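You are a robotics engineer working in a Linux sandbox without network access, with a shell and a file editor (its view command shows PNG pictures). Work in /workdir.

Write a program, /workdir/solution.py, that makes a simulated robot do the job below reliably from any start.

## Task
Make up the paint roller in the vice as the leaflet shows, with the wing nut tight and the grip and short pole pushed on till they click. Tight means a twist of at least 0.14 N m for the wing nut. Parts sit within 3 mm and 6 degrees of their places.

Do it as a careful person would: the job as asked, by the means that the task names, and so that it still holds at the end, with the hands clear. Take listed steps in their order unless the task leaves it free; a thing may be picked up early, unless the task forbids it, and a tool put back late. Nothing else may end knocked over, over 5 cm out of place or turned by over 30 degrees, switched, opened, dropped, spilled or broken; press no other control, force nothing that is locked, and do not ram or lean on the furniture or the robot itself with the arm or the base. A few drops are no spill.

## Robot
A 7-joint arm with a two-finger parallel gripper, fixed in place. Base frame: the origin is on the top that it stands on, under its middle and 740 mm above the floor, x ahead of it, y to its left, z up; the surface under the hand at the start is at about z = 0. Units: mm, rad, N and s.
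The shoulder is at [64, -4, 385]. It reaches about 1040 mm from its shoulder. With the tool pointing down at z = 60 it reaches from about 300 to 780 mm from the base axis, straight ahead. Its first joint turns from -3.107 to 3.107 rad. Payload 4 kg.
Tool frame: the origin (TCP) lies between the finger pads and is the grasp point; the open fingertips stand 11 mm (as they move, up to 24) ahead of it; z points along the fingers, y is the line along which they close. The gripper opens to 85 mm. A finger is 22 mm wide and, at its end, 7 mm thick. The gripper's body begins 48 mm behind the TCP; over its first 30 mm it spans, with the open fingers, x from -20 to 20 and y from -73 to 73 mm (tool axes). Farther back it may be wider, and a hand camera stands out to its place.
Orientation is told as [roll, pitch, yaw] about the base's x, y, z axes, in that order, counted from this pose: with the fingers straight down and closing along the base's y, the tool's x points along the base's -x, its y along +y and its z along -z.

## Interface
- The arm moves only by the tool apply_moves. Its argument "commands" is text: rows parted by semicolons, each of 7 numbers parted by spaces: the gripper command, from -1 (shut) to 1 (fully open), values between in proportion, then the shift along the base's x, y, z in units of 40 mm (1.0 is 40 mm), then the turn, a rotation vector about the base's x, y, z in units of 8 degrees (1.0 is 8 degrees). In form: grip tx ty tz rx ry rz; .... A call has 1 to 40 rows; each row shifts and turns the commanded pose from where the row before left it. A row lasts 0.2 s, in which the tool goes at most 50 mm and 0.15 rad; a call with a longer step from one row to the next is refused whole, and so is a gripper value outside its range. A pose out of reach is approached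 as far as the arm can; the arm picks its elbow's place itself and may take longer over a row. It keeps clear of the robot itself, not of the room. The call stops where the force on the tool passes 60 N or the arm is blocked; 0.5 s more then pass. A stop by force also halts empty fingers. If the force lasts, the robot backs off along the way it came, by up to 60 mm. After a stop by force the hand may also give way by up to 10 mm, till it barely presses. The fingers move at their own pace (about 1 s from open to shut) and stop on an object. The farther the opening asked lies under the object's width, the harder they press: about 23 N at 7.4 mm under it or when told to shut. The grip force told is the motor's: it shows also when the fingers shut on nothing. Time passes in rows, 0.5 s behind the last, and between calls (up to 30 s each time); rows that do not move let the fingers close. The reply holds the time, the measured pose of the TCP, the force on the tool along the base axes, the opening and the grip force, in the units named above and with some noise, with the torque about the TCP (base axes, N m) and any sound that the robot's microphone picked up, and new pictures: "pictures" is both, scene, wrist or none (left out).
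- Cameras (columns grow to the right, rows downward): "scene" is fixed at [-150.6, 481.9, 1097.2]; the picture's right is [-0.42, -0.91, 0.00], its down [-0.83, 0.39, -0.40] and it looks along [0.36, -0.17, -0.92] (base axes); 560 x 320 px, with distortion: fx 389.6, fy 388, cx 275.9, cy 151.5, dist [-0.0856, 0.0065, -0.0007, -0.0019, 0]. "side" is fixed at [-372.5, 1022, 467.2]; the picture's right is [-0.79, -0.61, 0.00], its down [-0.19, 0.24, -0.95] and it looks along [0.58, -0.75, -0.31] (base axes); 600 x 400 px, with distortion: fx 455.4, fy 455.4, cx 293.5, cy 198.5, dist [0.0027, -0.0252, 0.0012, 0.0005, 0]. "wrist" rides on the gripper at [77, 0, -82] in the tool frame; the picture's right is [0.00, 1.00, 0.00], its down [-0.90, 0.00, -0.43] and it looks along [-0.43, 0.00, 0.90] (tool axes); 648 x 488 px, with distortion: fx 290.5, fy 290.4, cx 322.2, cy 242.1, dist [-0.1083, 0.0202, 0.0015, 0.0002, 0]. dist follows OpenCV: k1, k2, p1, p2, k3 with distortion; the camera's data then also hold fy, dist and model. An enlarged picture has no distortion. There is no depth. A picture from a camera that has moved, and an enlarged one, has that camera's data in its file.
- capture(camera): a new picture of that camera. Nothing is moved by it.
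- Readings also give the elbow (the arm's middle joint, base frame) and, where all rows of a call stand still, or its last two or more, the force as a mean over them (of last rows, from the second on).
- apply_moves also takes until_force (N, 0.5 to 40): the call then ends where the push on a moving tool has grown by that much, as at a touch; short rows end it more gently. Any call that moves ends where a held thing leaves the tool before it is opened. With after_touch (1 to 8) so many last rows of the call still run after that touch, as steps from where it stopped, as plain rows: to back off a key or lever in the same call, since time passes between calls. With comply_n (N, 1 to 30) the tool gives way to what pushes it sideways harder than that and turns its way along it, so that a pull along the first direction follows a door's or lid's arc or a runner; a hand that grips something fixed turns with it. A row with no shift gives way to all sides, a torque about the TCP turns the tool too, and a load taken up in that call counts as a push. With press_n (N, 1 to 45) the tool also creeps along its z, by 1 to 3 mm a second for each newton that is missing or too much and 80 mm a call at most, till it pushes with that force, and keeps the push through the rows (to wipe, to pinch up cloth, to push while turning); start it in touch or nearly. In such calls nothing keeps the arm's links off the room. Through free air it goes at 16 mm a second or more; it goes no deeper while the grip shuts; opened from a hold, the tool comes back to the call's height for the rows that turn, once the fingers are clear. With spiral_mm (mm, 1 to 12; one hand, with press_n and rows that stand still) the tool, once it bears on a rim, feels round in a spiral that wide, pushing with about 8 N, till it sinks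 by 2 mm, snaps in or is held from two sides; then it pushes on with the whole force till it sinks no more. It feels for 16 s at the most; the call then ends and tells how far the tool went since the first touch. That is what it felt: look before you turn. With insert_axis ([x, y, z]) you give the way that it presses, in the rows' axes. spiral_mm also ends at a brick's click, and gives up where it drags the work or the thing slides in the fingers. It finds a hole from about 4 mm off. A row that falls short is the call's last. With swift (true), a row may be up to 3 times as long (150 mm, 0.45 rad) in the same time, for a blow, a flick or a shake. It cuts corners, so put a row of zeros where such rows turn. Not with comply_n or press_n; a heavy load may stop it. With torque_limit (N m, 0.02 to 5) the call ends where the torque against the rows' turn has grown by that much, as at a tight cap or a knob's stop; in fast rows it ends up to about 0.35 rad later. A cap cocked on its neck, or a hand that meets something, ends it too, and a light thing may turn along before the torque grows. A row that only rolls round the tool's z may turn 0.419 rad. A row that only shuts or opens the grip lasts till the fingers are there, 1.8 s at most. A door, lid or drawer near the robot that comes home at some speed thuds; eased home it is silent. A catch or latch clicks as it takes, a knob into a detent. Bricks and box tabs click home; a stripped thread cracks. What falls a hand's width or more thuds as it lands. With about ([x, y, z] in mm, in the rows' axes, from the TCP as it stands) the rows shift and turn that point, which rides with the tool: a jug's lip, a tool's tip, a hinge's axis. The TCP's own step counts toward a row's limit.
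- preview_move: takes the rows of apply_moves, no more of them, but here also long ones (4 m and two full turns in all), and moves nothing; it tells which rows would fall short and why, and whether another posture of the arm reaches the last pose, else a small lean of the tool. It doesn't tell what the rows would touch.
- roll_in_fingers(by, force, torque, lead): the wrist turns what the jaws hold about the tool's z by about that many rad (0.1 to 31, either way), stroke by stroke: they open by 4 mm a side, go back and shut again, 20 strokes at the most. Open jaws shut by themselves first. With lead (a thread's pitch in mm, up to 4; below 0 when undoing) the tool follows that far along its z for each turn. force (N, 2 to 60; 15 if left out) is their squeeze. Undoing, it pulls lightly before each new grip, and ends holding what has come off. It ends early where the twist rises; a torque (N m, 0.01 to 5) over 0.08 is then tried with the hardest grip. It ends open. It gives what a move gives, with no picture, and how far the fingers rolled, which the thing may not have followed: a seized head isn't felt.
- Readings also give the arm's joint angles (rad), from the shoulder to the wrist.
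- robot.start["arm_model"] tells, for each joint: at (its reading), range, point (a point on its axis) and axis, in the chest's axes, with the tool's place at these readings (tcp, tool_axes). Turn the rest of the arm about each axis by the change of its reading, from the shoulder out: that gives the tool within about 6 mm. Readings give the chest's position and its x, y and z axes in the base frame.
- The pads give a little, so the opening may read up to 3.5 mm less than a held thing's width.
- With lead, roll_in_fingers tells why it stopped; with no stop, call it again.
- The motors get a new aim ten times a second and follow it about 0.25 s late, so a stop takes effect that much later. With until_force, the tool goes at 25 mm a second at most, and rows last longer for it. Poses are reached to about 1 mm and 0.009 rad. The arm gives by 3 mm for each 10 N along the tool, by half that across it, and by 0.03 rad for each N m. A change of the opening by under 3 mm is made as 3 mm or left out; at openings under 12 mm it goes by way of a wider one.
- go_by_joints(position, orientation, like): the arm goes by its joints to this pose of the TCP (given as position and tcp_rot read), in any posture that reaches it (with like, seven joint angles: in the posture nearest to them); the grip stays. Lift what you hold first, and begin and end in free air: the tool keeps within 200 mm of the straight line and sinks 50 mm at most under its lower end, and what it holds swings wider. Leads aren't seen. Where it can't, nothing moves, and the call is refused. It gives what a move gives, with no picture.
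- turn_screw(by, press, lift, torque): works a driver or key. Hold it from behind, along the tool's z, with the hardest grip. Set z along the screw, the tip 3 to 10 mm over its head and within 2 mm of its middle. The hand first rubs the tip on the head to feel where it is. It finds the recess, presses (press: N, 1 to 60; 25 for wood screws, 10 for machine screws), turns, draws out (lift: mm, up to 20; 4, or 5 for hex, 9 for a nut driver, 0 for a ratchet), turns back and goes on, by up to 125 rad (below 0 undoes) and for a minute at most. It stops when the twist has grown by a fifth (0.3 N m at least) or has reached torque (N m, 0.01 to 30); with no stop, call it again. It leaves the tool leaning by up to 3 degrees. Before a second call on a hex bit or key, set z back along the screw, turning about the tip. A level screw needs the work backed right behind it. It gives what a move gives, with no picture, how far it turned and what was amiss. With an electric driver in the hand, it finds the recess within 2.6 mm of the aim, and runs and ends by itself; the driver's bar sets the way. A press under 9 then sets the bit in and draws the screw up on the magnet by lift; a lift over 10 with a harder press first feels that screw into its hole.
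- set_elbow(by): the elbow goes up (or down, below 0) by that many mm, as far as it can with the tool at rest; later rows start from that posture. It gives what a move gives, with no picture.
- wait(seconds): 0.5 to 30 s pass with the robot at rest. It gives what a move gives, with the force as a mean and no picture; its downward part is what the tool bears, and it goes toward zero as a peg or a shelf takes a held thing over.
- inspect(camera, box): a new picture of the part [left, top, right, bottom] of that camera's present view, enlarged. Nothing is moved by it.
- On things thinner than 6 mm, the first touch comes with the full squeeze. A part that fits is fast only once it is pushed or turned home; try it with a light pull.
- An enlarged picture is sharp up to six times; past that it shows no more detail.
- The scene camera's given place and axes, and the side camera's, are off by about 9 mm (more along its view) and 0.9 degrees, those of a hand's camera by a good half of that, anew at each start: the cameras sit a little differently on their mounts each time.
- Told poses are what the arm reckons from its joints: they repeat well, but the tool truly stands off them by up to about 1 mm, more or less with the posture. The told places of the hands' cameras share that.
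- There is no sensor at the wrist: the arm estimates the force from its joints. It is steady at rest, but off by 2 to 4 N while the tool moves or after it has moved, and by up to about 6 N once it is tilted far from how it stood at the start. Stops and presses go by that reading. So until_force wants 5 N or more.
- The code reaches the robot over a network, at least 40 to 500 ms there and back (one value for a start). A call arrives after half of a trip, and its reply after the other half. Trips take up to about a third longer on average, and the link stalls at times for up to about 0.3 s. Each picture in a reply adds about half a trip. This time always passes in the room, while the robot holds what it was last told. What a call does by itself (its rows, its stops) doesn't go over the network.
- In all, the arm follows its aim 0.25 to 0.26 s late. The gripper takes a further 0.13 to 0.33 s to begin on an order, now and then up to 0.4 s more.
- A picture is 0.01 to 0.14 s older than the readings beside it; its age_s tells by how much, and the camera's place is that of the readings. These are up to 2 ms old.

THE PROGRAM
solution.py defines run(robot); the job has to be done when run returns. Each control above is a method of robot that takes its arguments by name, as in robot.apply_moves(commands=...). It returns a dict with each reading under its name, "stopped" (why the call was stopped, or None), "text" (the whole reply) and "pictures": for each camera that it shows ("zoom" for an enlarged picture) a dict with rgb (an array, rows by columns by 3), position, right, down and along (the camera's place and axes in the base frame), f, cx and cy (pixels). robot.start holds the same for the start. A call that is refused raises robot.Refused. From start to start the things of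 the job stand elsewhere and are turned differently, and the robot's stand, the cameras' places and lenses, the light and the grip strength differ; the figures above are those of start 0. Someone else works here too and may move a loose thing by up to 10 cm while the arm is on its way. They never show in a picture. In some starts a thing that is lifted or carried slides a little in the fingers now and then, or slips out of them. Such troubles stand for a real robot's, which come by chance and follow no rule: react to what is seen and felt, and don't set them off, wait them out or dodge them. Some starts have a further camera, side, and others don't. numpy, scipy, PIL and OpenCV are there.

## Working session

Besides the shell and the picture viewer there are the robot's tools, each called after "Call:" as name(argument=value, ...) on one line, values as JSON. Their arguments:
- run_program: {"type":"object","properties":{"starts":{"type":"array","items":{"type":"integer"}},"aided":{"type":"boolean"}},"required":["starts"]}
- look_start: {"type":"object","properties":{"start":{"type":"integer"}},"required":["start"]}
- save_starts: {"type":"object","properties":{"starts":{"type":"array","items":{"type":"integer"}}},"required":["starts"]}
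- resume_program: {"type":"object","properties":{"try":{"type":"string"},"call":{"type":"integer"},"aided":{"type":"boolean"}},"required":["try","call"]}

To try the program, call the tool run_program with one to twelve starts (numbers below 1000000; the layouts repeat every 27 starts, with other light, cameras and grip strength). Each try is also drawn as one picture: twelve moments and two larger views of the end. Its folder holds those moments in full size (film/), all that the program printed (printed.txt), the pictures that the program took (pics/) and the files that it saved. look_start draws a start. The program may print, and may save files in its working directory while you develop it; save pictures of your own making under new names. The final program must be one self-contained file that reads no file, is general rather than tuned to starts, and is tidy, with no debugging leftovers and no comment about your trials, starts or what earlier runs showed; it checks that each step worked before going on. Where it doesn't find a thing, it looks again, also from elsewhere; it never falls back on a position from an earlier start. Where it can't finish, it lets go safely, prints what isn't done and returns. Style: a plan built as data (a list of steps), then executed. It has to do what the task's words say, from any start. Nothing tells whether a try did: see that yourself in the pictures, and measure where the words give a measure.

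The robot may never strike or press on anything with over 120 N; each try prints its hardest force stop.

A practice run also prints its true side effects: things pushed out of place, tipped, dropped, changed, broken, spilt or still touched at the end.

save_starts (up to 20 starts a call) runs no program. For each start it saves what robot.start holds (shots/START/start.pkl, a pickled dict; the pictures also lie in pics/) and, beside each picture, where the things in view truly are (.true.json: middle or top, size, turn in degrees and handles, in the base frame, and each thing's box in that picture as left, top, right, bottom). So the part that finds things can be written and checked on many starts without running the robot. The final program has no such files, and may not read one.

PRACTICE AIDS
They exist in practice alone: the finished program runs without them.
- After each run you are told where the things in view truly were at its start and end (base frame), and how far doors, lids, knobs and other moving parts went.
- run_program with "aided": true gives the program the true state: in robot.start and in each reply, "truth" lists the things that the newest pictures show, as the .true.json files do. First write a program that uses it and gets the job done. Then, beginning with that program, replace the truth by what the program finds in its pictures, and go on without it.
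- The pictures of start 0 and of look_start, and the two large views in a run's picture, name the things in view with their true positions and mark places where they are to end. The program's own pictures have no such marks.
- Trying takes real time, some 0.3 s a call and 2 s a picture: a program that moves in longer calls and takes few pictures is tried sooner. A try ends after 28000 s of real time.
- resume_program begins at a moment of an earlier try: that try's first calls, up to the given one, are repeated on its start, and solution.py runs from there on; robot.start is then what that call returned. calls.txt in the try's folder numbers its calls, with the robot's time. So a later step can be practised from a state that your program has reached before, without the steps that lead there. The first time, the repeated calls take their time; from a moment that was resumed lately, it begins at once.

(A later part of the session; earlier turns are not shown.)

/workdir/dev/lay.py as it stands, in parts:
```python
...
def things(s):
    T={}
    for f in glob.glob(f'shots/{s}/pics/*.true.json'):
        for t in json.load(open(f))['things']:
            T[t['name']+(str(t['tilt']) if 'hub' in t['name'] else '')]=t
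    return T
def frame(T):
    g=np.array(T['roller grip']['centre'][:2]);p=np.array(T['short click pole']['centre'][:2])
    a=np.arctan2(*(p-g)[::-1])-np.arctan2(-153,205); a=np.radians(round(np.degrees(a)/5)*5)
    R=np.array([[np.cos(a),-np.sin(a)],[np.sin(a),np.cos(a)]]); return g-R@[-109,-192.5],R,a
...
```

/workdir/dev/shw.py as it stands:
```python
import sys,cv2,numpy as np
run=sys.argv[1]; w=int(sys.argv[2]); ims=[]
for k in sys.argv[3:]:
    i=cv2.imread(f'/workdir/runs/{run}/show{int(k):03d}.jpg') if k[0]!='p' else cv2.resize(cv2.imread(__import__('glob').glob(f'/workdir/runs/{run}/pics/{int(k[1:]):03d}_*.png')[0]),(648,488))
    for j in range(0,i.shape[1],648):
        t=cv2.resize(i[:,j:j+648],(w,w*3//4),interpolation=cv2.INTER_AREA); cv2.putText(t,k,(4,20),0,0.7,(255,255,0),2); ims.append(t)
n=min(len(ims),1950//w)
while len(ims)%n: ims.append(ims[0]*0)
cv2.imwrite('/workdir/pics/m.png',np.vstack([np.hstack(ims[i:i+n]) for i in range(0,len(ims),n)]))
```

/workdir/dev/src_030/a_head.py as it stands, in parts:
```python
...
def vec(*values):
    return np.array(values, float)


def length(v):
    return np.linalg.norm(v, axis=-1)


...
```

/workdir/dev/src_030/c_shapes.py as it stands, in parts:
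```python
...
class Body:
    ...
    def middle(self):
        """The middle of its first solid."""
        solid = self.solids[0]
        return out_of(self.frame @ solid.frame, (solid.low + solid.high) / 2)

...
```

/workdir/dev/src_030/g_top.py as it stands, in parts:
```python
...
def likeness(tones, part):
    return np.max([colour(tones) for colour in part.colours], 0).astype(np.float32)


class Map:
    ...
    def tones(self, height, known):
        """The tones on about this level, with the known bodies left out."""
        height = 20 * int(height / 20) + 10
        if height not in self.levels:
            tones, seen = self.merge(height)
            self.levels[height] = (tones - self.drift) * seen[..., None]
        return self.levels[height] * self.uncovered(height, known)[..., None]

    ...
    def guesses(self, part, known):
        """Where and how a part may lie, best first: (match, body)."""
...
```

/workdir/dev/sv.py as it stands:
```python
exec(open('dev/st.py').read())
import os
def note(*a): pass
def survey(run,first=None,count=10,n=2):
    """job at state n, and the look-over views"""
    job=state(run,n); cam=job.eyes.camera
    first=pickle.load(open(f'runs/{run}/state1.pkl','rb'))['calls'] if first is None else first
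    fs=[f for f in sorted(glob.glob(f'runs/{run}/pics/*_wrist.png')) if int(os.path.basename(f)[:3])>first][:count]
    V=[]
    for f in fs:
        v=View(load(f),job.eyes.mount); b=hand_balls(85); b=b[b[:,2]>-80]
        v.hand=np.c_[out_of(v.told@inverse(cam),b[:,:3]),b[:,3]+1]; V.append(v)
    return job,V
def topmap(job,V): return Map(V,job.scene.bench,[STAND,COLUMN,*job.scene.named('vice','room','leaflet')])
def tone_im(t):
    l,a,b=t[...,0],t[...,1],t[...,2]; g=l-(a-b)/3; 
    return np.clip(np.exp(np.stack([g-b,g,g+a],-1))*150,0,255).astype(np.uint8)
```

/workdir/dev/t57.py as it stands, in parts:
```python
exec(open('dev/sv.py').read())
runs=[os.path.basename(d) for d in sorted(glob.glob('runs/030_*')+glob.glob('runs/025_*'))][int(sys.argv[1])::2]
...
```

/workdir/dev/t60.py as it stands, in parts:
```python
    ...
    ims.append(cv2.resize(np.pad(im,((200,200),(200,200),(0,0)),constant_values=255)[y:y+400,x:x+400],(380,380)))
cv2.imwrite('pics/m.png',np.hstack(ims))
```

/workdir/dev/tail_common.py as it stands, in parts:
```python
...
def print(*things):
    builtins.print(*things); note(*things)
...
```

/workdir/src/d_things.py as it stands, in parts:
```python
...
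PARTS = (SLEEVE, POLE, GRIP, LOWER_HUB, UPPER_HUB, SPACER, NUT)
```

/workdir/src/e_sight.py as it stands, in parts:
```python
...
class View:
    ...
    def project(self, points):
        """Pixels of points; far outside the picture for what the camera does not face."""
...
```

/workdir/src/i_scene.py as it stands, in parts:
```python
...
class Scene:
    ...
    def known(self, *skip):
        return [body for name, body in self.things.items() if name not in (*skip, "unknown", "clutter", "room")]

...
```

```bash
cd /workdir; grep -v "press\|stroke\|nip\|examine pole\|examine grip" runs/034_start84/log.txt | sed -n '/step 7/,$p' | grep -v "show [0-9]* \[ *[24]0[0-9]\.[0-9]* *[13][05][0-9]" | cut -c1-200 | head -36; grep -B3 -A12 "push wing" runs/034_start84/log.txt | cut -c1-200
```

```text
[1315s c356] ==== step 7 put the wing nut on the axle t 937.7
[1320s c356] take wing nut [[-0.98  0.   -0.17] [13.   -0.   22.79]] [30.    0.   49.04] 2.35
[1325s c363] confirm wing nut [379.59 384.44   7.01] [-0.19 -0.12  0.01] 0.0 0.7
          show 29 [379.59 384.44   7.01] [([379.0, 381.0, 7.0], -11.0, 90)]
[1328s c372] shut 35.9 [-0.31 -0.01 -0.37] [ 1.95 -0.37 -1.24]
[1330s c374] bring 2.01 [310.07 500.41 237.69]
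[1336s c377]     apply_moves  thud [338.4, 424.2, 236.6] [-0.3, 2.5, -2.6]
[1336s c377] DROPPED wing nut [338.4 424.2 236.6]
[1336s c377] 
[1336s c377] Trouble, trying to put the wing nut on the axle: dropped for practice.
[1354s c385] seat wing nut [-0.01 -1.25 -4.95] [-0. -0.  1.] 0.17
          show 30 [310.05 499.16 240.79] []
[1619s c433] examine wing nut [199.02 878.4    7.  ] [-0.9  -0.43  0.  ] 0.09 [0.08, 0.07, 0.07, 0.07, 0.07, 0.05]
          show 33 [199.02 878.4    7.  ] []
[1640s c440] examine wing nut [409.85 -39.18   7.  ] [ 0.88 -0.48  0.  ] 0.05 [0.04, 0.03, 0.03, 0.03, 0.03, 0.03]
          show 34 [409.85 -39.18   7.  ] []
[1741s c449] examine wing nut [406.32 837.54   7.  ] [-1.    0.01  0.  ] 0.13 [0.11, 0.11, 0.08, 0.08, 0.07, 0.07]
          show 35 [406.32 837.54   7.  ] []
[1823s c455] examine wing nut [197.73 944.14   8.05] [0. 0. 1.] 0.11 [0.09, 0.09, 0.07, 0.07, 0.06, 0.06]
          show 36 [197.73 944.14   8.05] []
[1879s c464] examine wing nut [340.43 883.86   7.  ] [-0.55 -0.84  0.  ] 0.09 [0.07, 0.06, 0.06, 0.06, 0.06, 0.06]
          show 37 [340.43 883.86   7.  ] []
[1925s c470] examine wing nut [ 200.62 1005.62   13.95] [-0. -0. -1.] 0.11 [0.1, 0.09, 0.09, 0.09, 0.06, 0.05]
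[1933s c470] 
[1933s c470] Trouble, trying to put the wing nut on the axle: the wing nut is not to be found.
[1945s c474] seat wing nut [ 0.01 -0.61 -5.42] [-0.  0.  1.] 0.12
          show 39 [310.07 499.82 240.33] []
[2028s c521] examine wing nut [416.11 -40.7    7.  ] [-0.87  0.49  0.  ] 0.03 [0.04, 0.03, 0.02, 0.02, 0.02, 0.02]
          show 42 [416.11 -40.7    7.  ] []
[2062s c531] examine wing nut [340.81 886.25  13.95] [-0.  0. -1.] 0.1 [0.07, 0.07, 0.07, 0.07, 0.06, 0.06]
          show 43 [340.81 886.25  13.95] []
[2099s c537] examine wing nut [198.81 873.47   7.  ] [-0.89 -0.46  0.  ] 0.1 [0.05, 0.05, 0.05, 0.05, 0.04, 0.04]
          show 44 [198.81 873.47   7.  ] []
[2143s c543] examine wing nut [334.45 831.49   7.  ] [0.68 0.73 0.  ] 0.1 [0.1, 0.09, 0.08, 0.08, 0.08, 0.06]
          show 45 [334.45 831.49   7.  ] []
[2190s c549] examine wing nut [402.48 823.46   7.  ] [ 0.47 -0.88  0.  ] 0.13 [0.08, 0.08, 0.08, 0.07, 0.07, 0.06]
          show 118 [418.43 -39.56   7.  ] []
[3967s c1235] examine wing nut [441.2  358.95   7.  ] [-0.62 -0.79  0.  ] 0.62 [0.61, 0.15, 0.12, 0.1, 0.09, 0.08]
          show 119 [441.2  358.95   7.  ] [([439.0, 357.0, 7.0], 142.0, 90)]
[4001s c1235] push wing nut [[412.8  325.3   95.57] [436.63 328.18  29.82] [425.35 421.5   29.82] [401.52 418.62  95.57]] [ 0.34  0.04 -0.94]
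[4012s c1245]     apply_moves stopped in row 14: the force on the tool changed by as much as was ask None [431.9, 364.8, 30.3] [0.9, 0.6, 0.8]
[4015s c1249] 
[4015s c1249] Trouble, trying to put the wing nut on the axle: the wing nut lay too close to something else.
[4022s c1255] seat wing nut [0.48 0.47 7.47] [-0. -0.  1.] 0.13
          show 120 [310.55 500.86 253.21] []
[4058s c1288] examine pole [405.71 154.51  30.  ] [-0. -1.  0.] 0.74 [0.66, 0.2, 0.12, 0.09, 0.07, 0.06]
          show 121 [405.71 154.51  30.  ] [([406.0, 155.0, 30.0], -180.0, 90)]
[4074s c1296] examine grip [200.42 307.47  30.  ] [ 0. -1.  0.] 0.75 [0.57, 0.22, 0.21, 0.2, 0.18, 0.13]
          show 122 [200.42 307.47  30.  ] [([201.0, 308.0, 30.0], -177.0, 90)]
[4108s c1305] examine wing nut [343.52 824.44   7.  ] [-0.98 -0.19  0.  ] 0.14 [0.07, 0.06, 0.06, 0.05, 0.05, 0.05]
          show 123 [343.52 824.44   7.  ] []
[4137s c1311] examine wing nut [204.73 881.43   8.05] [0. 0. 1.] 0.15 [0.07, 0.07, 0.07, 0.07, 0.07, 0.07]
```

```bash
cd /workdir && grep -v "press\|stroke\|nip\|examine pole\|examine grip\|examine wing" runs/034_start91/log.txt | sed -n '/step 6/,$p' | grep -v "show" | cut -c1-200 | head -42
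```

```text
[1233s c339] ==== step 6 put the upper hub in the sleeve t 890.3
[1235s c339] take upper hub [[ 0. -0.  1.] [-0. -0. 15.]] [ 0.    0.   43.71] 2.43
[1240s c345] confirm upper hub [636.11 196.06  13.78] [ 0.1  -0.07 -0.22] 0.0 0.87
[1243s c354] shut 46.0 [ 0.44  0.29 -0.52] [ 0.3   0.75 -0.04]
[1245s c356] bring 0.4 [572.58 134.68 230.28]
[1254s c361]     apply_moves  thud [588.9, 151.7, 310.5] [0.1, 0.1, -0.3]
[1254s c361] DROPPED upper hub [588.9 151.7 310.5]
[1254s c361] 
[1254s c361] Trouble, trying to put the upper hub in the sleeve: dropped for practice.
[1262s c369] seat upper hub [-0.06  0.03  1.66] [ 0. -0. -1.] 0.06
[1407s c421] examine upper hub [601.17 175.59  14.  ] [0. 0. 1.] 0.86 [0.7, 0.12]
[1858s c430] push upper hub [[542.11 224.11  76.88] [561.32 177.72  28.11] [657.41 217.52  28.11] [638.19 263.91  76.88]] [ 0.27 -0.66 -0.7 ]
[1873s c444] 
[1873s c444] Trouble, trying to put the upper hub in the sleeve: the upper hub lay too close to something else.
[1879s c449] seat upper hub [  0.87  -0.24 -17.39] [ 0.01 -0.   -1.  ] 0.06
[1991s c502] examine upper hub [668.04 178.36  14.  ] [0. 0. 1.] 0.86 [0.56, 0.11, 0.1, 0.09, 0.08, 0.08]
[2037s c511] take upper hub [[-0. -0. -1.] [-0. -0. 24.]] [ 0.    0.   62.71] 2.27
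[2042s c518] confirm upper hub [668.1  178.19  13.84] [ 0.05 -0.16 -0.16] 0.0 0.88
[2046s c527] shut 45.6 [ 0.33  0.66 -0.46] [1.22 0.81 2.57]
[2047s c529] 
[2047s c529] Trouble, trying to put the upper hub in the sleeve: the upper hub cannot be mounted as it is held.
[2064s c547] take upper hub [[-0. -0. -1.] [-0. -0. 24.]] [ 0.    0.   62.71] 2.21
[2068s c553] confirm upper hub [410.38 342.57  13.91] [ 0.37  2.7  -0.09] 0.0 0.88
[2071s c562] shut 44.9 [ 0.41 -0.15 -0.19] [ 0.38  1.54 -0.38]
[2073s c564] 
[2073s c564] Trouble, trying to put the upper hub in the sleeve: the upper hub cannot be mounted as it is held.
[2081s c574]     apply_moves stopped in row 20: the force on the tool changed by as much as was ask None [409.7, 339.7, 24.2] [1.8, 1.2, -0.6]
[2087s c580] take upper hub [[-0. -0. -1.] [-0. -0. 24.]] [ 0.    0.   62.71] 2.21
[2090s c586] confirm upper hub [409.45 340.92  13.83] [-0.56  1.05 -0.17] 0.0 0.88
[2094s c595] shut 46.0 [ 0.19  0.63 -0.27] [0.8  2.72 0.02]
[2095s c597] 
[2095s c597] Trouble, trying to put the upper hub in the sleeve: the upper hub cannot be mounted as it is held.
[2103s c605]     apply_moves stopped in row 22: the force on the tool changed by as much as was ask None [410.1, 339.9, 24.1] [0.2, 0.8, 0.0]
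[2108s c611] take upper hub [[-0. -0. -1.] [-0. -0. 24.]] [ 0.    0.   62.71] 2.21
[2112s c617] confirm upper hub [409.79 341.23  13.94] [-0.22  1.36 -0.06] 0.0 0.88
[2115s c625] shut 45.6 [ 0.05 -0.1  -0.46] [1.49 1.3  0.52]
[2117s c627] 
[2117s c627] Trouble, trying to put the upper hub in the sleeve: the upper hub cannot be mounted as it is held.
[2125s c637]     apply_moves stopped in row 22: the force on the tool changed by as much as was ask None [409.9, 340.4, 24.4] [-0.1, 1.3, 0.8]
[2129s c643] take upper hub [[-0. -0. -1.] [-0. -0. 24.]] [ 0.    0.   62.71] 2.21
[2133s c649] confirm upper hub [409.63 341.25  13.92] [-0.38  1.38 -0.08] 0.0 0.88
[2137s c658] shut 44.9 [0.05 0.57 0.42] [ 0.03  0.87 -0.67]
```

```bash
cd /workdir && cat > dev/t61.py <<'EOF'
exec(open('dev/sv.py').read())
run,first,n,name=sys.argv[1],int(sys.argv[2]),int(sys.argv[3]),sys.argv[4]; at=vec(*eval(sys.argv[5]))
job,V=survey(run,first,6,n); part=[p for p in PARTS if p.name==name][0]; job.things.pop(name,None)
top=topmap(job,V); known=job.scene.known(name+' cradles')
G=top.guesses(part,known); seen=[]
for m,b in G:
    if all(length((b.middle-o)[:2])>22 for o in seen):
        seen.append(b.middle); print(round(m,2),b.middle,b.frame[2,2].round(1),'<<<<' if length(b.middle[:2]-at)<20 else '')
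    if len(seen)>14: break
c=((at-top.plan.corner[:2])/2).astype(int); T=top.tones(10,known)
cut=lambda im:cv2.resize(im[c[1]-40:c[1]+40,c[0]-40:c[0]+40],(300,300),interpolation=cv2.INTER_NEAREST)
L=(np.repeat(likeness(T,part)[...,None],3,2)*255).clip(0,255).astype(np.uint8)
row=[cv2.resize(tone_im(T),(300,300)),cut(tone_im(T)),cut(L),cv2.resize(L,(300,300))]
crops=[]
for v in V:
    u=v.project(vec(*at,7)).astype(int); p=np.pad(v.rgb[:,:,::-1],((40,40),(40,40),(0,0))); u=np.clip(u,0,(647,487))
    crops.append(cv2.resize(p[u[1]:u[1]+80,u[0]:u[0]+80],(200,200),interpolation=cv2.INTER_CUBIC))
cv2.imwrite('pics/m.png',np.vstack([np.hstack(row),np.hstack(crops)]))
EOF
python3 dev/t61.py 034_start84 385 7 "wing nut" "(440,358)"
```

```text
0.76 [195.93 876.32   7.  ] 0.0 
0.73 [128.01  92.4    8.05] 1.0 
0.73 [412.01 -43.6    8.05] 1.0 
0.7 [200.01 942.4    8.05] 1.0 
0.68 [408.74 835.27   7.  ] 0.0 
0.67 [348.74 835.27   7.  ] 0.0 
0.67 [-119.99  234.4     8.05] 1.0 
0.65 [346.96 894.4    7.  ] 0.0 
0.63 [ 198.01 1006.4     8.05] 1.0 
0.6 [194.01 234.4    8.05] 1.0 
0.55 [490.01  44.4    8.05] 1.0 
0.54 [ 267.06 1038.4     7.  ] 0.0 
0.53 [268.01 950.4    8.05] 1.0 
0.53 [399.29 893.53   7.  ] 0.0 
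0.53 [ 402.96 1038.4     7.  ] 0.0 
```

View /workdir/pics/m.png

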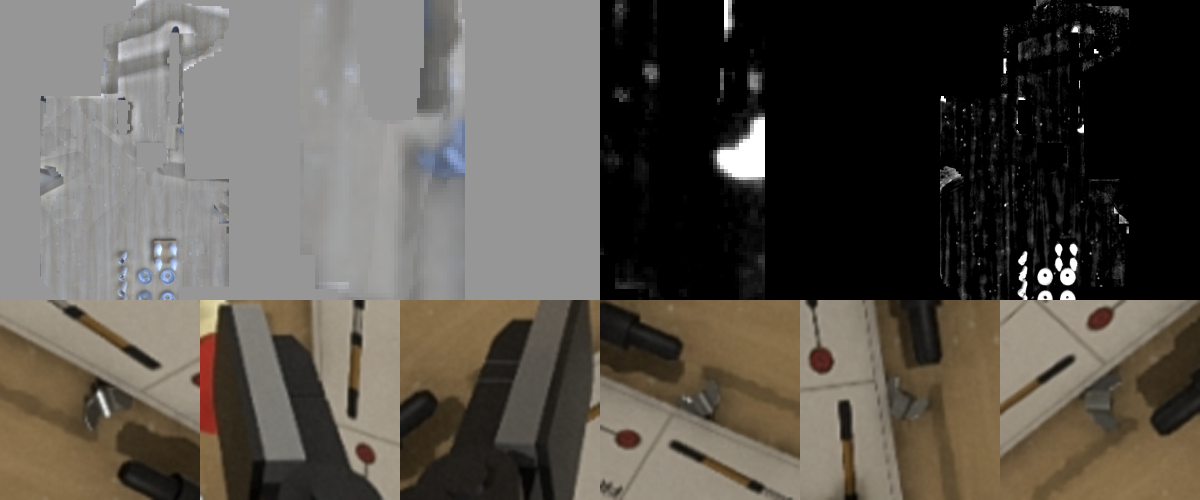

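```bash
cd /workdir && grep -v "press\|stroke\|nip" runs/034_start85/log.txt | grep "examine\|Trouble\|step\|DROPP\|seat" | cut -c1-150 | awk '{ $1=""; print }' | cut -c1-125 | head -90
```

```text
 c0] ==== step 0 find the vice t 0.0
 c5] ==== step 1 find the parts t 5.3
 c65] examine sleeve [363.15 167.85 75. ] [0. 0. 1.] 0.74 [0.5]
 c73] examine pole [673.18 -97.19 30. ] [ 0.71 -0.7 0. ] 0.64 [0.64, 0.15, 0.04, 0.04, 0.04, 0.04]
 c81] examine grip [ 424.17 -133.2 30. ] [-0.69 0.72 0. ] 0.11 [0.12, 0.12, 0.09, 0.09, 0.09, 0.09]
 c90] examine grip [167.16 401.55 14.51] [-0.74 0.68 0.02] 0.12 [0.09, 0.05, 0.05, 0.02, 0.02, 0.0]
 c94] examine grip [122.92 408.87 30. ] [ 0.99 -0.16 0. ] 0.06 [0.07, 0.06, 0.05, 0.05, 0.05, 0.04]
 c98] examine grip [115.3 399.09 30. ] [-0.4 0.92 0. ] 0.08 [0.07, 0.07, 0.06, 0.06, 0.05, 0.04]
 c102] examine grip [106.17 417.3 14.51] [ 0.24 -0.97 0.02] 0.05 [0.07, 0.05, 0.04, 0.04, 0.03, 0.03]
 c106] examine grip [-56.01 348.57 14.34] [ 0.69 -0.72 0.02] 0.1 [0.08, 0.07, 0.06, 0.05, 0.05, 0.04]
 c114] examine lower hub [189.69 149.25 14. ] [-0. -0. -1.] 0.85 [0.44, 0.11, 0.1, 0.09, 0.07, 0.07]
 c124] examine upper hub [197.01 -10.89 20. ] [ 0.95 0.01 -0.31] 0.04 [0.05, 0.05, 0.04, 0.03, 0.02, 0.02]
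 c133] examine spacer [416.94 270.5 5.05] [0. 0. 1.] 0.79 [0.53, 0.13, 0.13, 0.12, 0.11, 0.04]
 c141] examine wing nut [514.8 64.14 7. ] [-1. 0.07 0. ] 0.69 [0.53, 0.52, 0.51, 0.22, 0.13, 0.1]
 c141] ==== step 2 measure the roller's wire t 420.0
 c161] ==== step 3 put the spacer on the axle t 470.6
 c182] DROPPED spacer [415.7 282.6 164. ]
 c182] Trouble, trying to put the spacer on the axle: dropped for practice.
 c190] seat spacer [-1.22 -0.58 11.99] [ 0. -0. 1.] 0.11
 c223] examine sleeve [363.05 167.86 75. ] [0. 0. 1.] 0.74 [0.61]
 c231] examine pole [673.83 -97.45 30. ] [ 0.71 -0.71 0. ] 0.68 [0.67, 0.22, 0.06, 0.03, 0.02, 0.02]
 c239] examine grip [ 423.57 -136.22 14.51] [ 0.62 -0.79 0.02] 0.11 [0.09, 0.08, 0.08, 0.06, 0.06, 0.06]
 c248] examine grip [167.33 401.75 14.51] [ 0.69 -0.73 0.02] 0.11 [0.1, 0.07, 0.03, 0.03, 0.03, 0.02]
 c252] examine grip [156.03 403.81 30. ] [-0.98 0.21 0. ] 0.08 [0.07, 0.06, 0.06, 0.05, 0.05, 0.05]
 c261] examine grip [-53.17 346.59 14.34] [ 0.68 -0.73 0.02] 0.07 [0.07, 0.03, 0.03, 0.03, 0.03, 0.01]
 c269] examine grip [ 70.75 374.77 14.51] [-1. 0.04 0.02] 0.08 [0.06, 0.04, 0.04, 0.04, 0.03, 0.03]
 c282] examine grip [ 36.5 -200.87 30. ] [-0.68 0.73 0. ] 0.08 [0.08, 0.08, 0.03, 0.01, 0.0, -0.01]
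 c292] examine lower hub [189.49 149.71 14. ] [-0. -0. -1.] 0.85 [0.57, 0.14, 0.11, 0.11, 0.09, 0.08]
 c297] examine upper hub [198.11 -9.16 20. ] [-0.15 -0.94 -0.31] 0.08 [0.07, 0.07, 0.06, 0.04, 0.04, 0.04]
 c306] examine spacer [415.4 265.5 5.05] [0. 0. 1.] 0.79 [0.71, 0.1, 0.09, 0.09, 0.09, 0.04]
 c314] examine wing nut [514.98 64.39 7. ] [-1. 0.06 0. ] 0.72 [0.64, 0.63, 0.62, 0.27, 0.13, 0.09]
 c354] seat spacer [0.04 1.2 0.87] [ 0. -0. 1.] 0.86
 c354] ==== step 4 put the lower hub on the axle t 987.0
 c392] examine sleeve [363.12 167.94 75. ] [0. 0. 1.] 0.76 [0.59]
 c400] examine pole [674.32 -97.88 30. ] [ 0.71 -0.71 0. ] 0.7 [0.68, 0.12, 0.07, 0.06, 0.04, 0.04]
 c408] examine grip [ 422.85 -134.94 30. ] [-0.72 0.69 0. ] 0.17 [0.14, 0.12, 0.09, 0.08, 0.08, 0.07]
 c417] examine grip [167.08 401.55 14.51] [-0.74 0.67 0.02] 0.13 [0.1, 0.08, 0.06, 0.06, 0.05, 0.05]
 c421] examine grip [ 75.8 349.3 14.51] [-0.87 0.5 0.02] 0.09 [0.08, 0.07, 0.05, 0.05, 0.04, 0.04]
 c424] examine grip [ 10.96 407.8 14.69] [-0.59 0.81 0.02] 0.1 [0.07, 0.04, 0.03, 0.03, 0.03, 0.03]
 c433] examine grip [-51.74 345.74 14.34] [ 0.68 -0.74 0.02] 0.07 [0.05, 0.04, 0.03, 0.02, 0.01, 0.01]
 c441] examine grip [142.07 410.92 14.51] [-0.86 0.51 0.02] 0.09 [0.04, 0.03, 0.03, 0.02, 0.02, 0.02]
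 c450] examine lower hub [189.68 149.4 14. ] [-0. -0. -1.] 0.84 [0.5, 0.12, 0.1, 0.09, 0.08, 0.07]
 c455] examine upper hub [197.98 -9.61 20. ] [-0.18 -0.93 -0.31] 0.08 [0.08, 0.07, 0.07, 0.06, 0.05, 0.04]
 c463] examine wing nut [514.79 64.13 7. ] [-1. 0.07 0. ] 0.69 [0.49, 0.49, 0.31, 0.24, 0.13, 0.1]
 c463] Trouble, trying to put the lower hub on the axle: the lower hub is not to be found.
 c502] examine sleeve [362.99 167.85 75. ] [0. 0. 1.] 0.75 [0.54]
 c511] examine pole [674.3 -97.46 30. ] [ 0.71 -0.71 0. ] 0.63 [0.62, 0.16, 0.09, 0.05, 0.05, 0.05]
 c519] examine grip [ 425.12 -129.64 30. ] [ 0.82 -0.58 0. ] 0.11 [0.09, 0.08, 0.06, 0.06, 0.06, 0.05]
 c527] examine grip [ 219.65 -386.45 14.34] [-0.68 0.73 0.02] 0.1 [0.09, 0.09, 0.08, 0.08, 0.01, 0.01]
 c535] examine grip [ 27.26 -191.9 30. ] [-0.68 0.73 0. ] 0.09 [0.08, 0.07, 0.03, 0.02, -0.0, 0.0]
 c544] examine grip [120.08 434.44 14.51] [ 0.8 -0.6 0.02] 0.1 [0.08, 0.07, 0.06, 0.05, 0.04, 0.04]
 c551] examine grip [172.21 396.4 14.34] [-0.72 0.69 0.02] 0.1 [0.05, 0.03, 0.03, 0.01]
 c558] examine grip [ 88.95 389.83 30. ] [-0.37 -0.93 0. ] 0.05 [0.05, 0.04, 0.04, 0.04, 0.03, 0.03]
 c566] examine lower hub [189.59 149.22 14. ] [-0. -0. -1.] 0.84 [0.47, 0.09, 0.08, 0.08, 0.07, 0.07]
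 c576] examine upper hub [182.11 -18.3 14. ] [0. 0. 1.] 0.84 [0.1, 0.07, 0.04, 0.04, 0.03, 0.03]
 c586] examine wing nut [514.94 64.04 7. ] [-1. 0.07 0. ] 0.71 [0.6, 0.6, 0.59, 0.29, 0.13, 0.1]
 c625] seat lower hub [ 0.69 0.41 -0.39] [ 0.01 -0.01 1. ] 0.63
 c625] ==== step 5 put the sleeve on the lower hub t 1830.9
 c645] DROPPED sleeve [361.4 167.7 301.2]
 c645] Trouble, trying to put the sleeve on the lower hub: dropped for practice.
 c652] seat sleeve [-0.31 -0.25 20.18] [-0.01 0.01 1. ] 0.06
 c691] examine sleeve [361.83 167.54 75. ] [0. 0. 1.] 0.76 [0.64]
 c700] examine pole [674.44 -97.65 30. ] [ 0.71 -0.71 0. ] 0.64 [0.58, 0.14, 0.07, 0.06, 0.04, 0.04]
 c708] examine grip [ 422.98 -136.7 14.51] [ 0.61 -0.79 0.02] 0.14 [0.11, 0.09, 0.09, 0.07, 0.07, 0.05]
 c717] examine grip [139.79 412.55 14.51] [-0.86 0.5 0.02] 0.07 [0.04, 0.04, 0.02]
 c727] examine grip [ 212.37 -379.01 14.51] [ 0.74 -0.67 0.02] 0.1 [0.1, 0.1, 0.09, 0.08, 0.02, 0.01]
 c735] examine grip [ 21.96 -186.25 30. ] [-0.69 0.72 0. ] 0.09 [0.08, 0.08, 0.01, -0.0, -0.0, -0.0]
 c744] examine grip [120.8 434.89 14.16] [ 0.79 -0.61 0.02] 0.1 [0.08, 0.06, 0.05, 0.05, 0.05, 0.04]
 c751] examine grip [ 89.35 449.1 30. ] [ 0.71 -0.7 0. ] 0.07 [0.07, 0.07, 0.06, 0.05, 0.05, 0.04]
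 c760] examine upper hub [189.69 149.24 14. ] [ 0. -0. -1.] 0.85 [0.4, 0.11, 0.07, 0.07, 0.06, 0.06]
 c768] examine wing nut [514.86 64.03 7. ] [-1. 0.06 0. ] 0.7 [0.62, 0.61, 0.26, 0.25, 0.13, 0.09]
 c813] seat sleeve [ 0.73 1.13 -0.18] [ 0. -0. 1.] 0.58
 c813] ==== step 6 put the upper hub in the sleeve t 2359.6
 c847] seat upper hub [ 0.75 -0.72 0.3 ] [-0. -0. -1.] 0.91
 c847] ==== step 7 put the wing nut on the axle t 2432.3
 c889] seat wing nut [-1.02 -0.17 1.07] [-0. -0. 1.] 0.73
 c889] ==== step 8 tighten the wing nut t 2507.4
 c1050] seat wing nut [-0.98 -0.18 -4.99] [-0. -0. 1.] 0.73
 c1050] ==== step 9 push the grip on till it clicks t 2913.8
 c1088] examine pole [674.24 -97.63 30. ] [ 0.71 -0.71 0. ] 0.68 [0.66, 0.19, 0.05, 0.05, 0.03, 0.03]
 c1096] examine grip [ 416.72 -124.07 14.16] [ 0.7 -0.71 0.02] 0.14 [0.14, 0.12, 0.1, 0.09, 0.08, 0.06]
 c1105] examine grip [167.2 402.03 14.51] [ 0.69 -0.73 0.02] 0.11 [0.11, 0.09, 0.08, 0.08, 0.05, 0.04]
 c1109] examine grip [132.55 425.33 14.16] [ 0.77 -0.63 0.02] 0.06 [0.06, 0.06, 0.06, 0.05, 0.05, 0.05]
 c1112] examine grip [ 69.95 368.92 14.51] [ 1. -0.09 0.02] 0.08 [0.08, 0.07, 0.05, 0.05, 0.05, 0.04]
 c1121] examine grip [-51.58 345.75 14.34] [ 0.68 -0.74 0.02] 0.08 [0.06, 0.03, 0.03, 0.02, 0.02]
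 c1125] examine grip [ 11.14 407.82 14.69] [-0.59 0.81 0.02] 0.1 [0.08, 0.04, 0.04, 0.03, 0.03, 0.03]
 c1125] Trouble, trying to push the grip on till it clicks: the grip is not to be found.
 c1163] examine pole [674.16 -97.71 30. ] [ 0.71 -0.71 0. ] 0.68 [0.64, 0.19, 0.06, 0.06, 0.05, 0.04]
 c1172] examine grip [ 416.76 -124.27 14.16] [ 0.7 -0.71 0.02] 0.15 [0.15, 0.09, 0.09, 0.09, 0.08, 0.07]
 c1181] examine grip [ 33.2 -197.54 30. ] [-0.69 0.72 0. ] 0.09 [0.08, 0.06, 0.01, 0.01, 0.01, 0.0]
```

```bash
cd /workdir && grep -v "press\|stroke\|nip" runs/034_start92/log.txt | sed -n '/step 4/,/step 5/p' | grep -v "examine [psgw]" | cut -c1-170 | grep -v "^ *show" | head -24
```

```text
[1189s c263] ==== step 4 put the lower hub on the axle t 735.4
[1208s c263] take lower hub [[-0.64 -0.   -0.77] [15.96 -0.   31.15]] [ 0.    0.   56.38] 2.34
[1212s c269] confirm lower hub [256.07 607.26  13.59] [ 0.21 -0.59 -0.41] 0.0 0.82
[1216s c278] shut 0.0 [ 0.69  0.92 -0.18] [0.14 1.01 0.85]
[1218s c282] 
[1218s c282] Trouble, trying to put the lower hub on the axle: the fingers did not shut on the lower hub.
[1414s c339] examine lower hub [364.71 658.66  14.  ] [-0. -0. -1.] 0.82 [0.62, 0.1, 0.08, 0.07, 0.07, 0.05]
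[1434s c347] examine upper hub [202.55 524.31  14.  ] [0. 0. 1.] 0.83 [0.41, 0.1, 0.07, 0.07, 0.06, 0.06]
[1524s c355] take lower hub [[-0.64 -0.   -0.77] [15.96 -0.   31.15]] [ 0.    0.   56.38] 2.26
[1531s c362] confirm lower hub [202.75 524.23  13.7 ] [ 0.2  -0.08 -0.3 ] 0.0 0.82
[1535s c371] shut 36.4 [-0.12  0.13 -0.39] [-1.03  0.22  2.81]
[1539s c373] bring 1.14 [309.58 450.89  63.94]
[1543s c375] DROPPED lower hub [220.1 526.2 127.7]
[1543s c375] 
[1543s c375] Trouble, trying to put the lower hub on the axle: dropped for practice.
[1550s c384] seat lower hub [ 0.55  0.66 34.74] [0.01 0.   1.  ] 0.07
[1745s c440] examine lower hub [364.65 658.47  14.  ] [-0. -0. -1.] 0.82 [0.59, 0.11, 0.1, 0.1, 0.08, 0.08]
[1771s c448] examine upper hub [209.46 509.8   14.  ] [0. 0. 1.] 0.84 [0.56, 0.11, 0.07, 0.06, 0.06, 0.06]
[1846s c456] take lower hub [[-0.64 -0.   -0.77] [15.96 -0.   31.15]] [ 0.    0.   56.38] 2.83
[1853s c463] confirm lower hub [209.52 509.95  13.61] [ 0.06  0.14 -0.39] 0.0 0.82
[1857s c472] shut 37.1 [-0.29 -0.15 -0.64] [-1.14  0.04  2.73]
[1859s c474] bring 1.13 [309.58 450.89  63.94]
[1865s c479] in hand lower hub [-0.04 -0.11  0.31] [ 0.02 -0.44 -0.03] [-0.14 -0.23 -0.  ] 0.77 0.66
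[1867s c483]     apply_moves stopped in row 7: the force on the tool changed by as much as was aske None [302.9, 455.0, 281.9] [0.1, 0.5, 2.7]
```

```bash
cd /workdir && grep -A1 "examine grip \[ *4[12]\|examine upper hub" runs/034_start85/log.txt | grep show | cut -c1-130; python3 dev/shw.py 034_start85 480 3 10 15 22
```

```text
          show 3 [ 424.17 -133.2    30.  ] [([419.0, -136.0, 30.0], -132.0, 90)]
          show 10 [197.01 -10.89  20.  ] [([181.0, -19.0, 14.0], -46.0, 0)]
          show 18 [ 423.57 -136.22   14.51] [([419.0, -136.0, 30.0], -132.0, 90)]
          show 25 [198.11  -9.16  20.  ] [([181.0, -19.0, 14.0], -46.0, 0)]
          show 33 [ 422.85 -134.94   30.  ] [([419.0, -136.0, 30.0], -132.0, 90)]
          show 40 [197.98  -9.61  20.  ] [([181.0, -19.0, 14.0], -46.0, 0)]
          show 44 [ 425.12 -129.64   30.  ] [([419.0, -136.0, 30.0], -132.0, 90)]
          show 51 [182.11 -18.3   14.  ] [([181.0, -19.0, 14.0], -46.0, 0)]
          show 60 [ 422.98 -136.7    14.51] [([419.0, -136.0, 30.0], -132.0, 90)]
          show 66 [189.69 149.24  14.  ] [([189.0, 148.0, 14.0], 98.0, 180)]
          show 80 [ 416.72 -124.07   14.16] [([419.0, -136.0, 30.0], -132.0, 90)]
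          show 87 [ 416.76 -124.27   14.16] [([419.0, -136.0, 30.0], -132.0, 90)]
          show 94 [ 420.34 -134.87   30.  ] [([419.0, -136.0, 30.0], -132.0, 90)]
```

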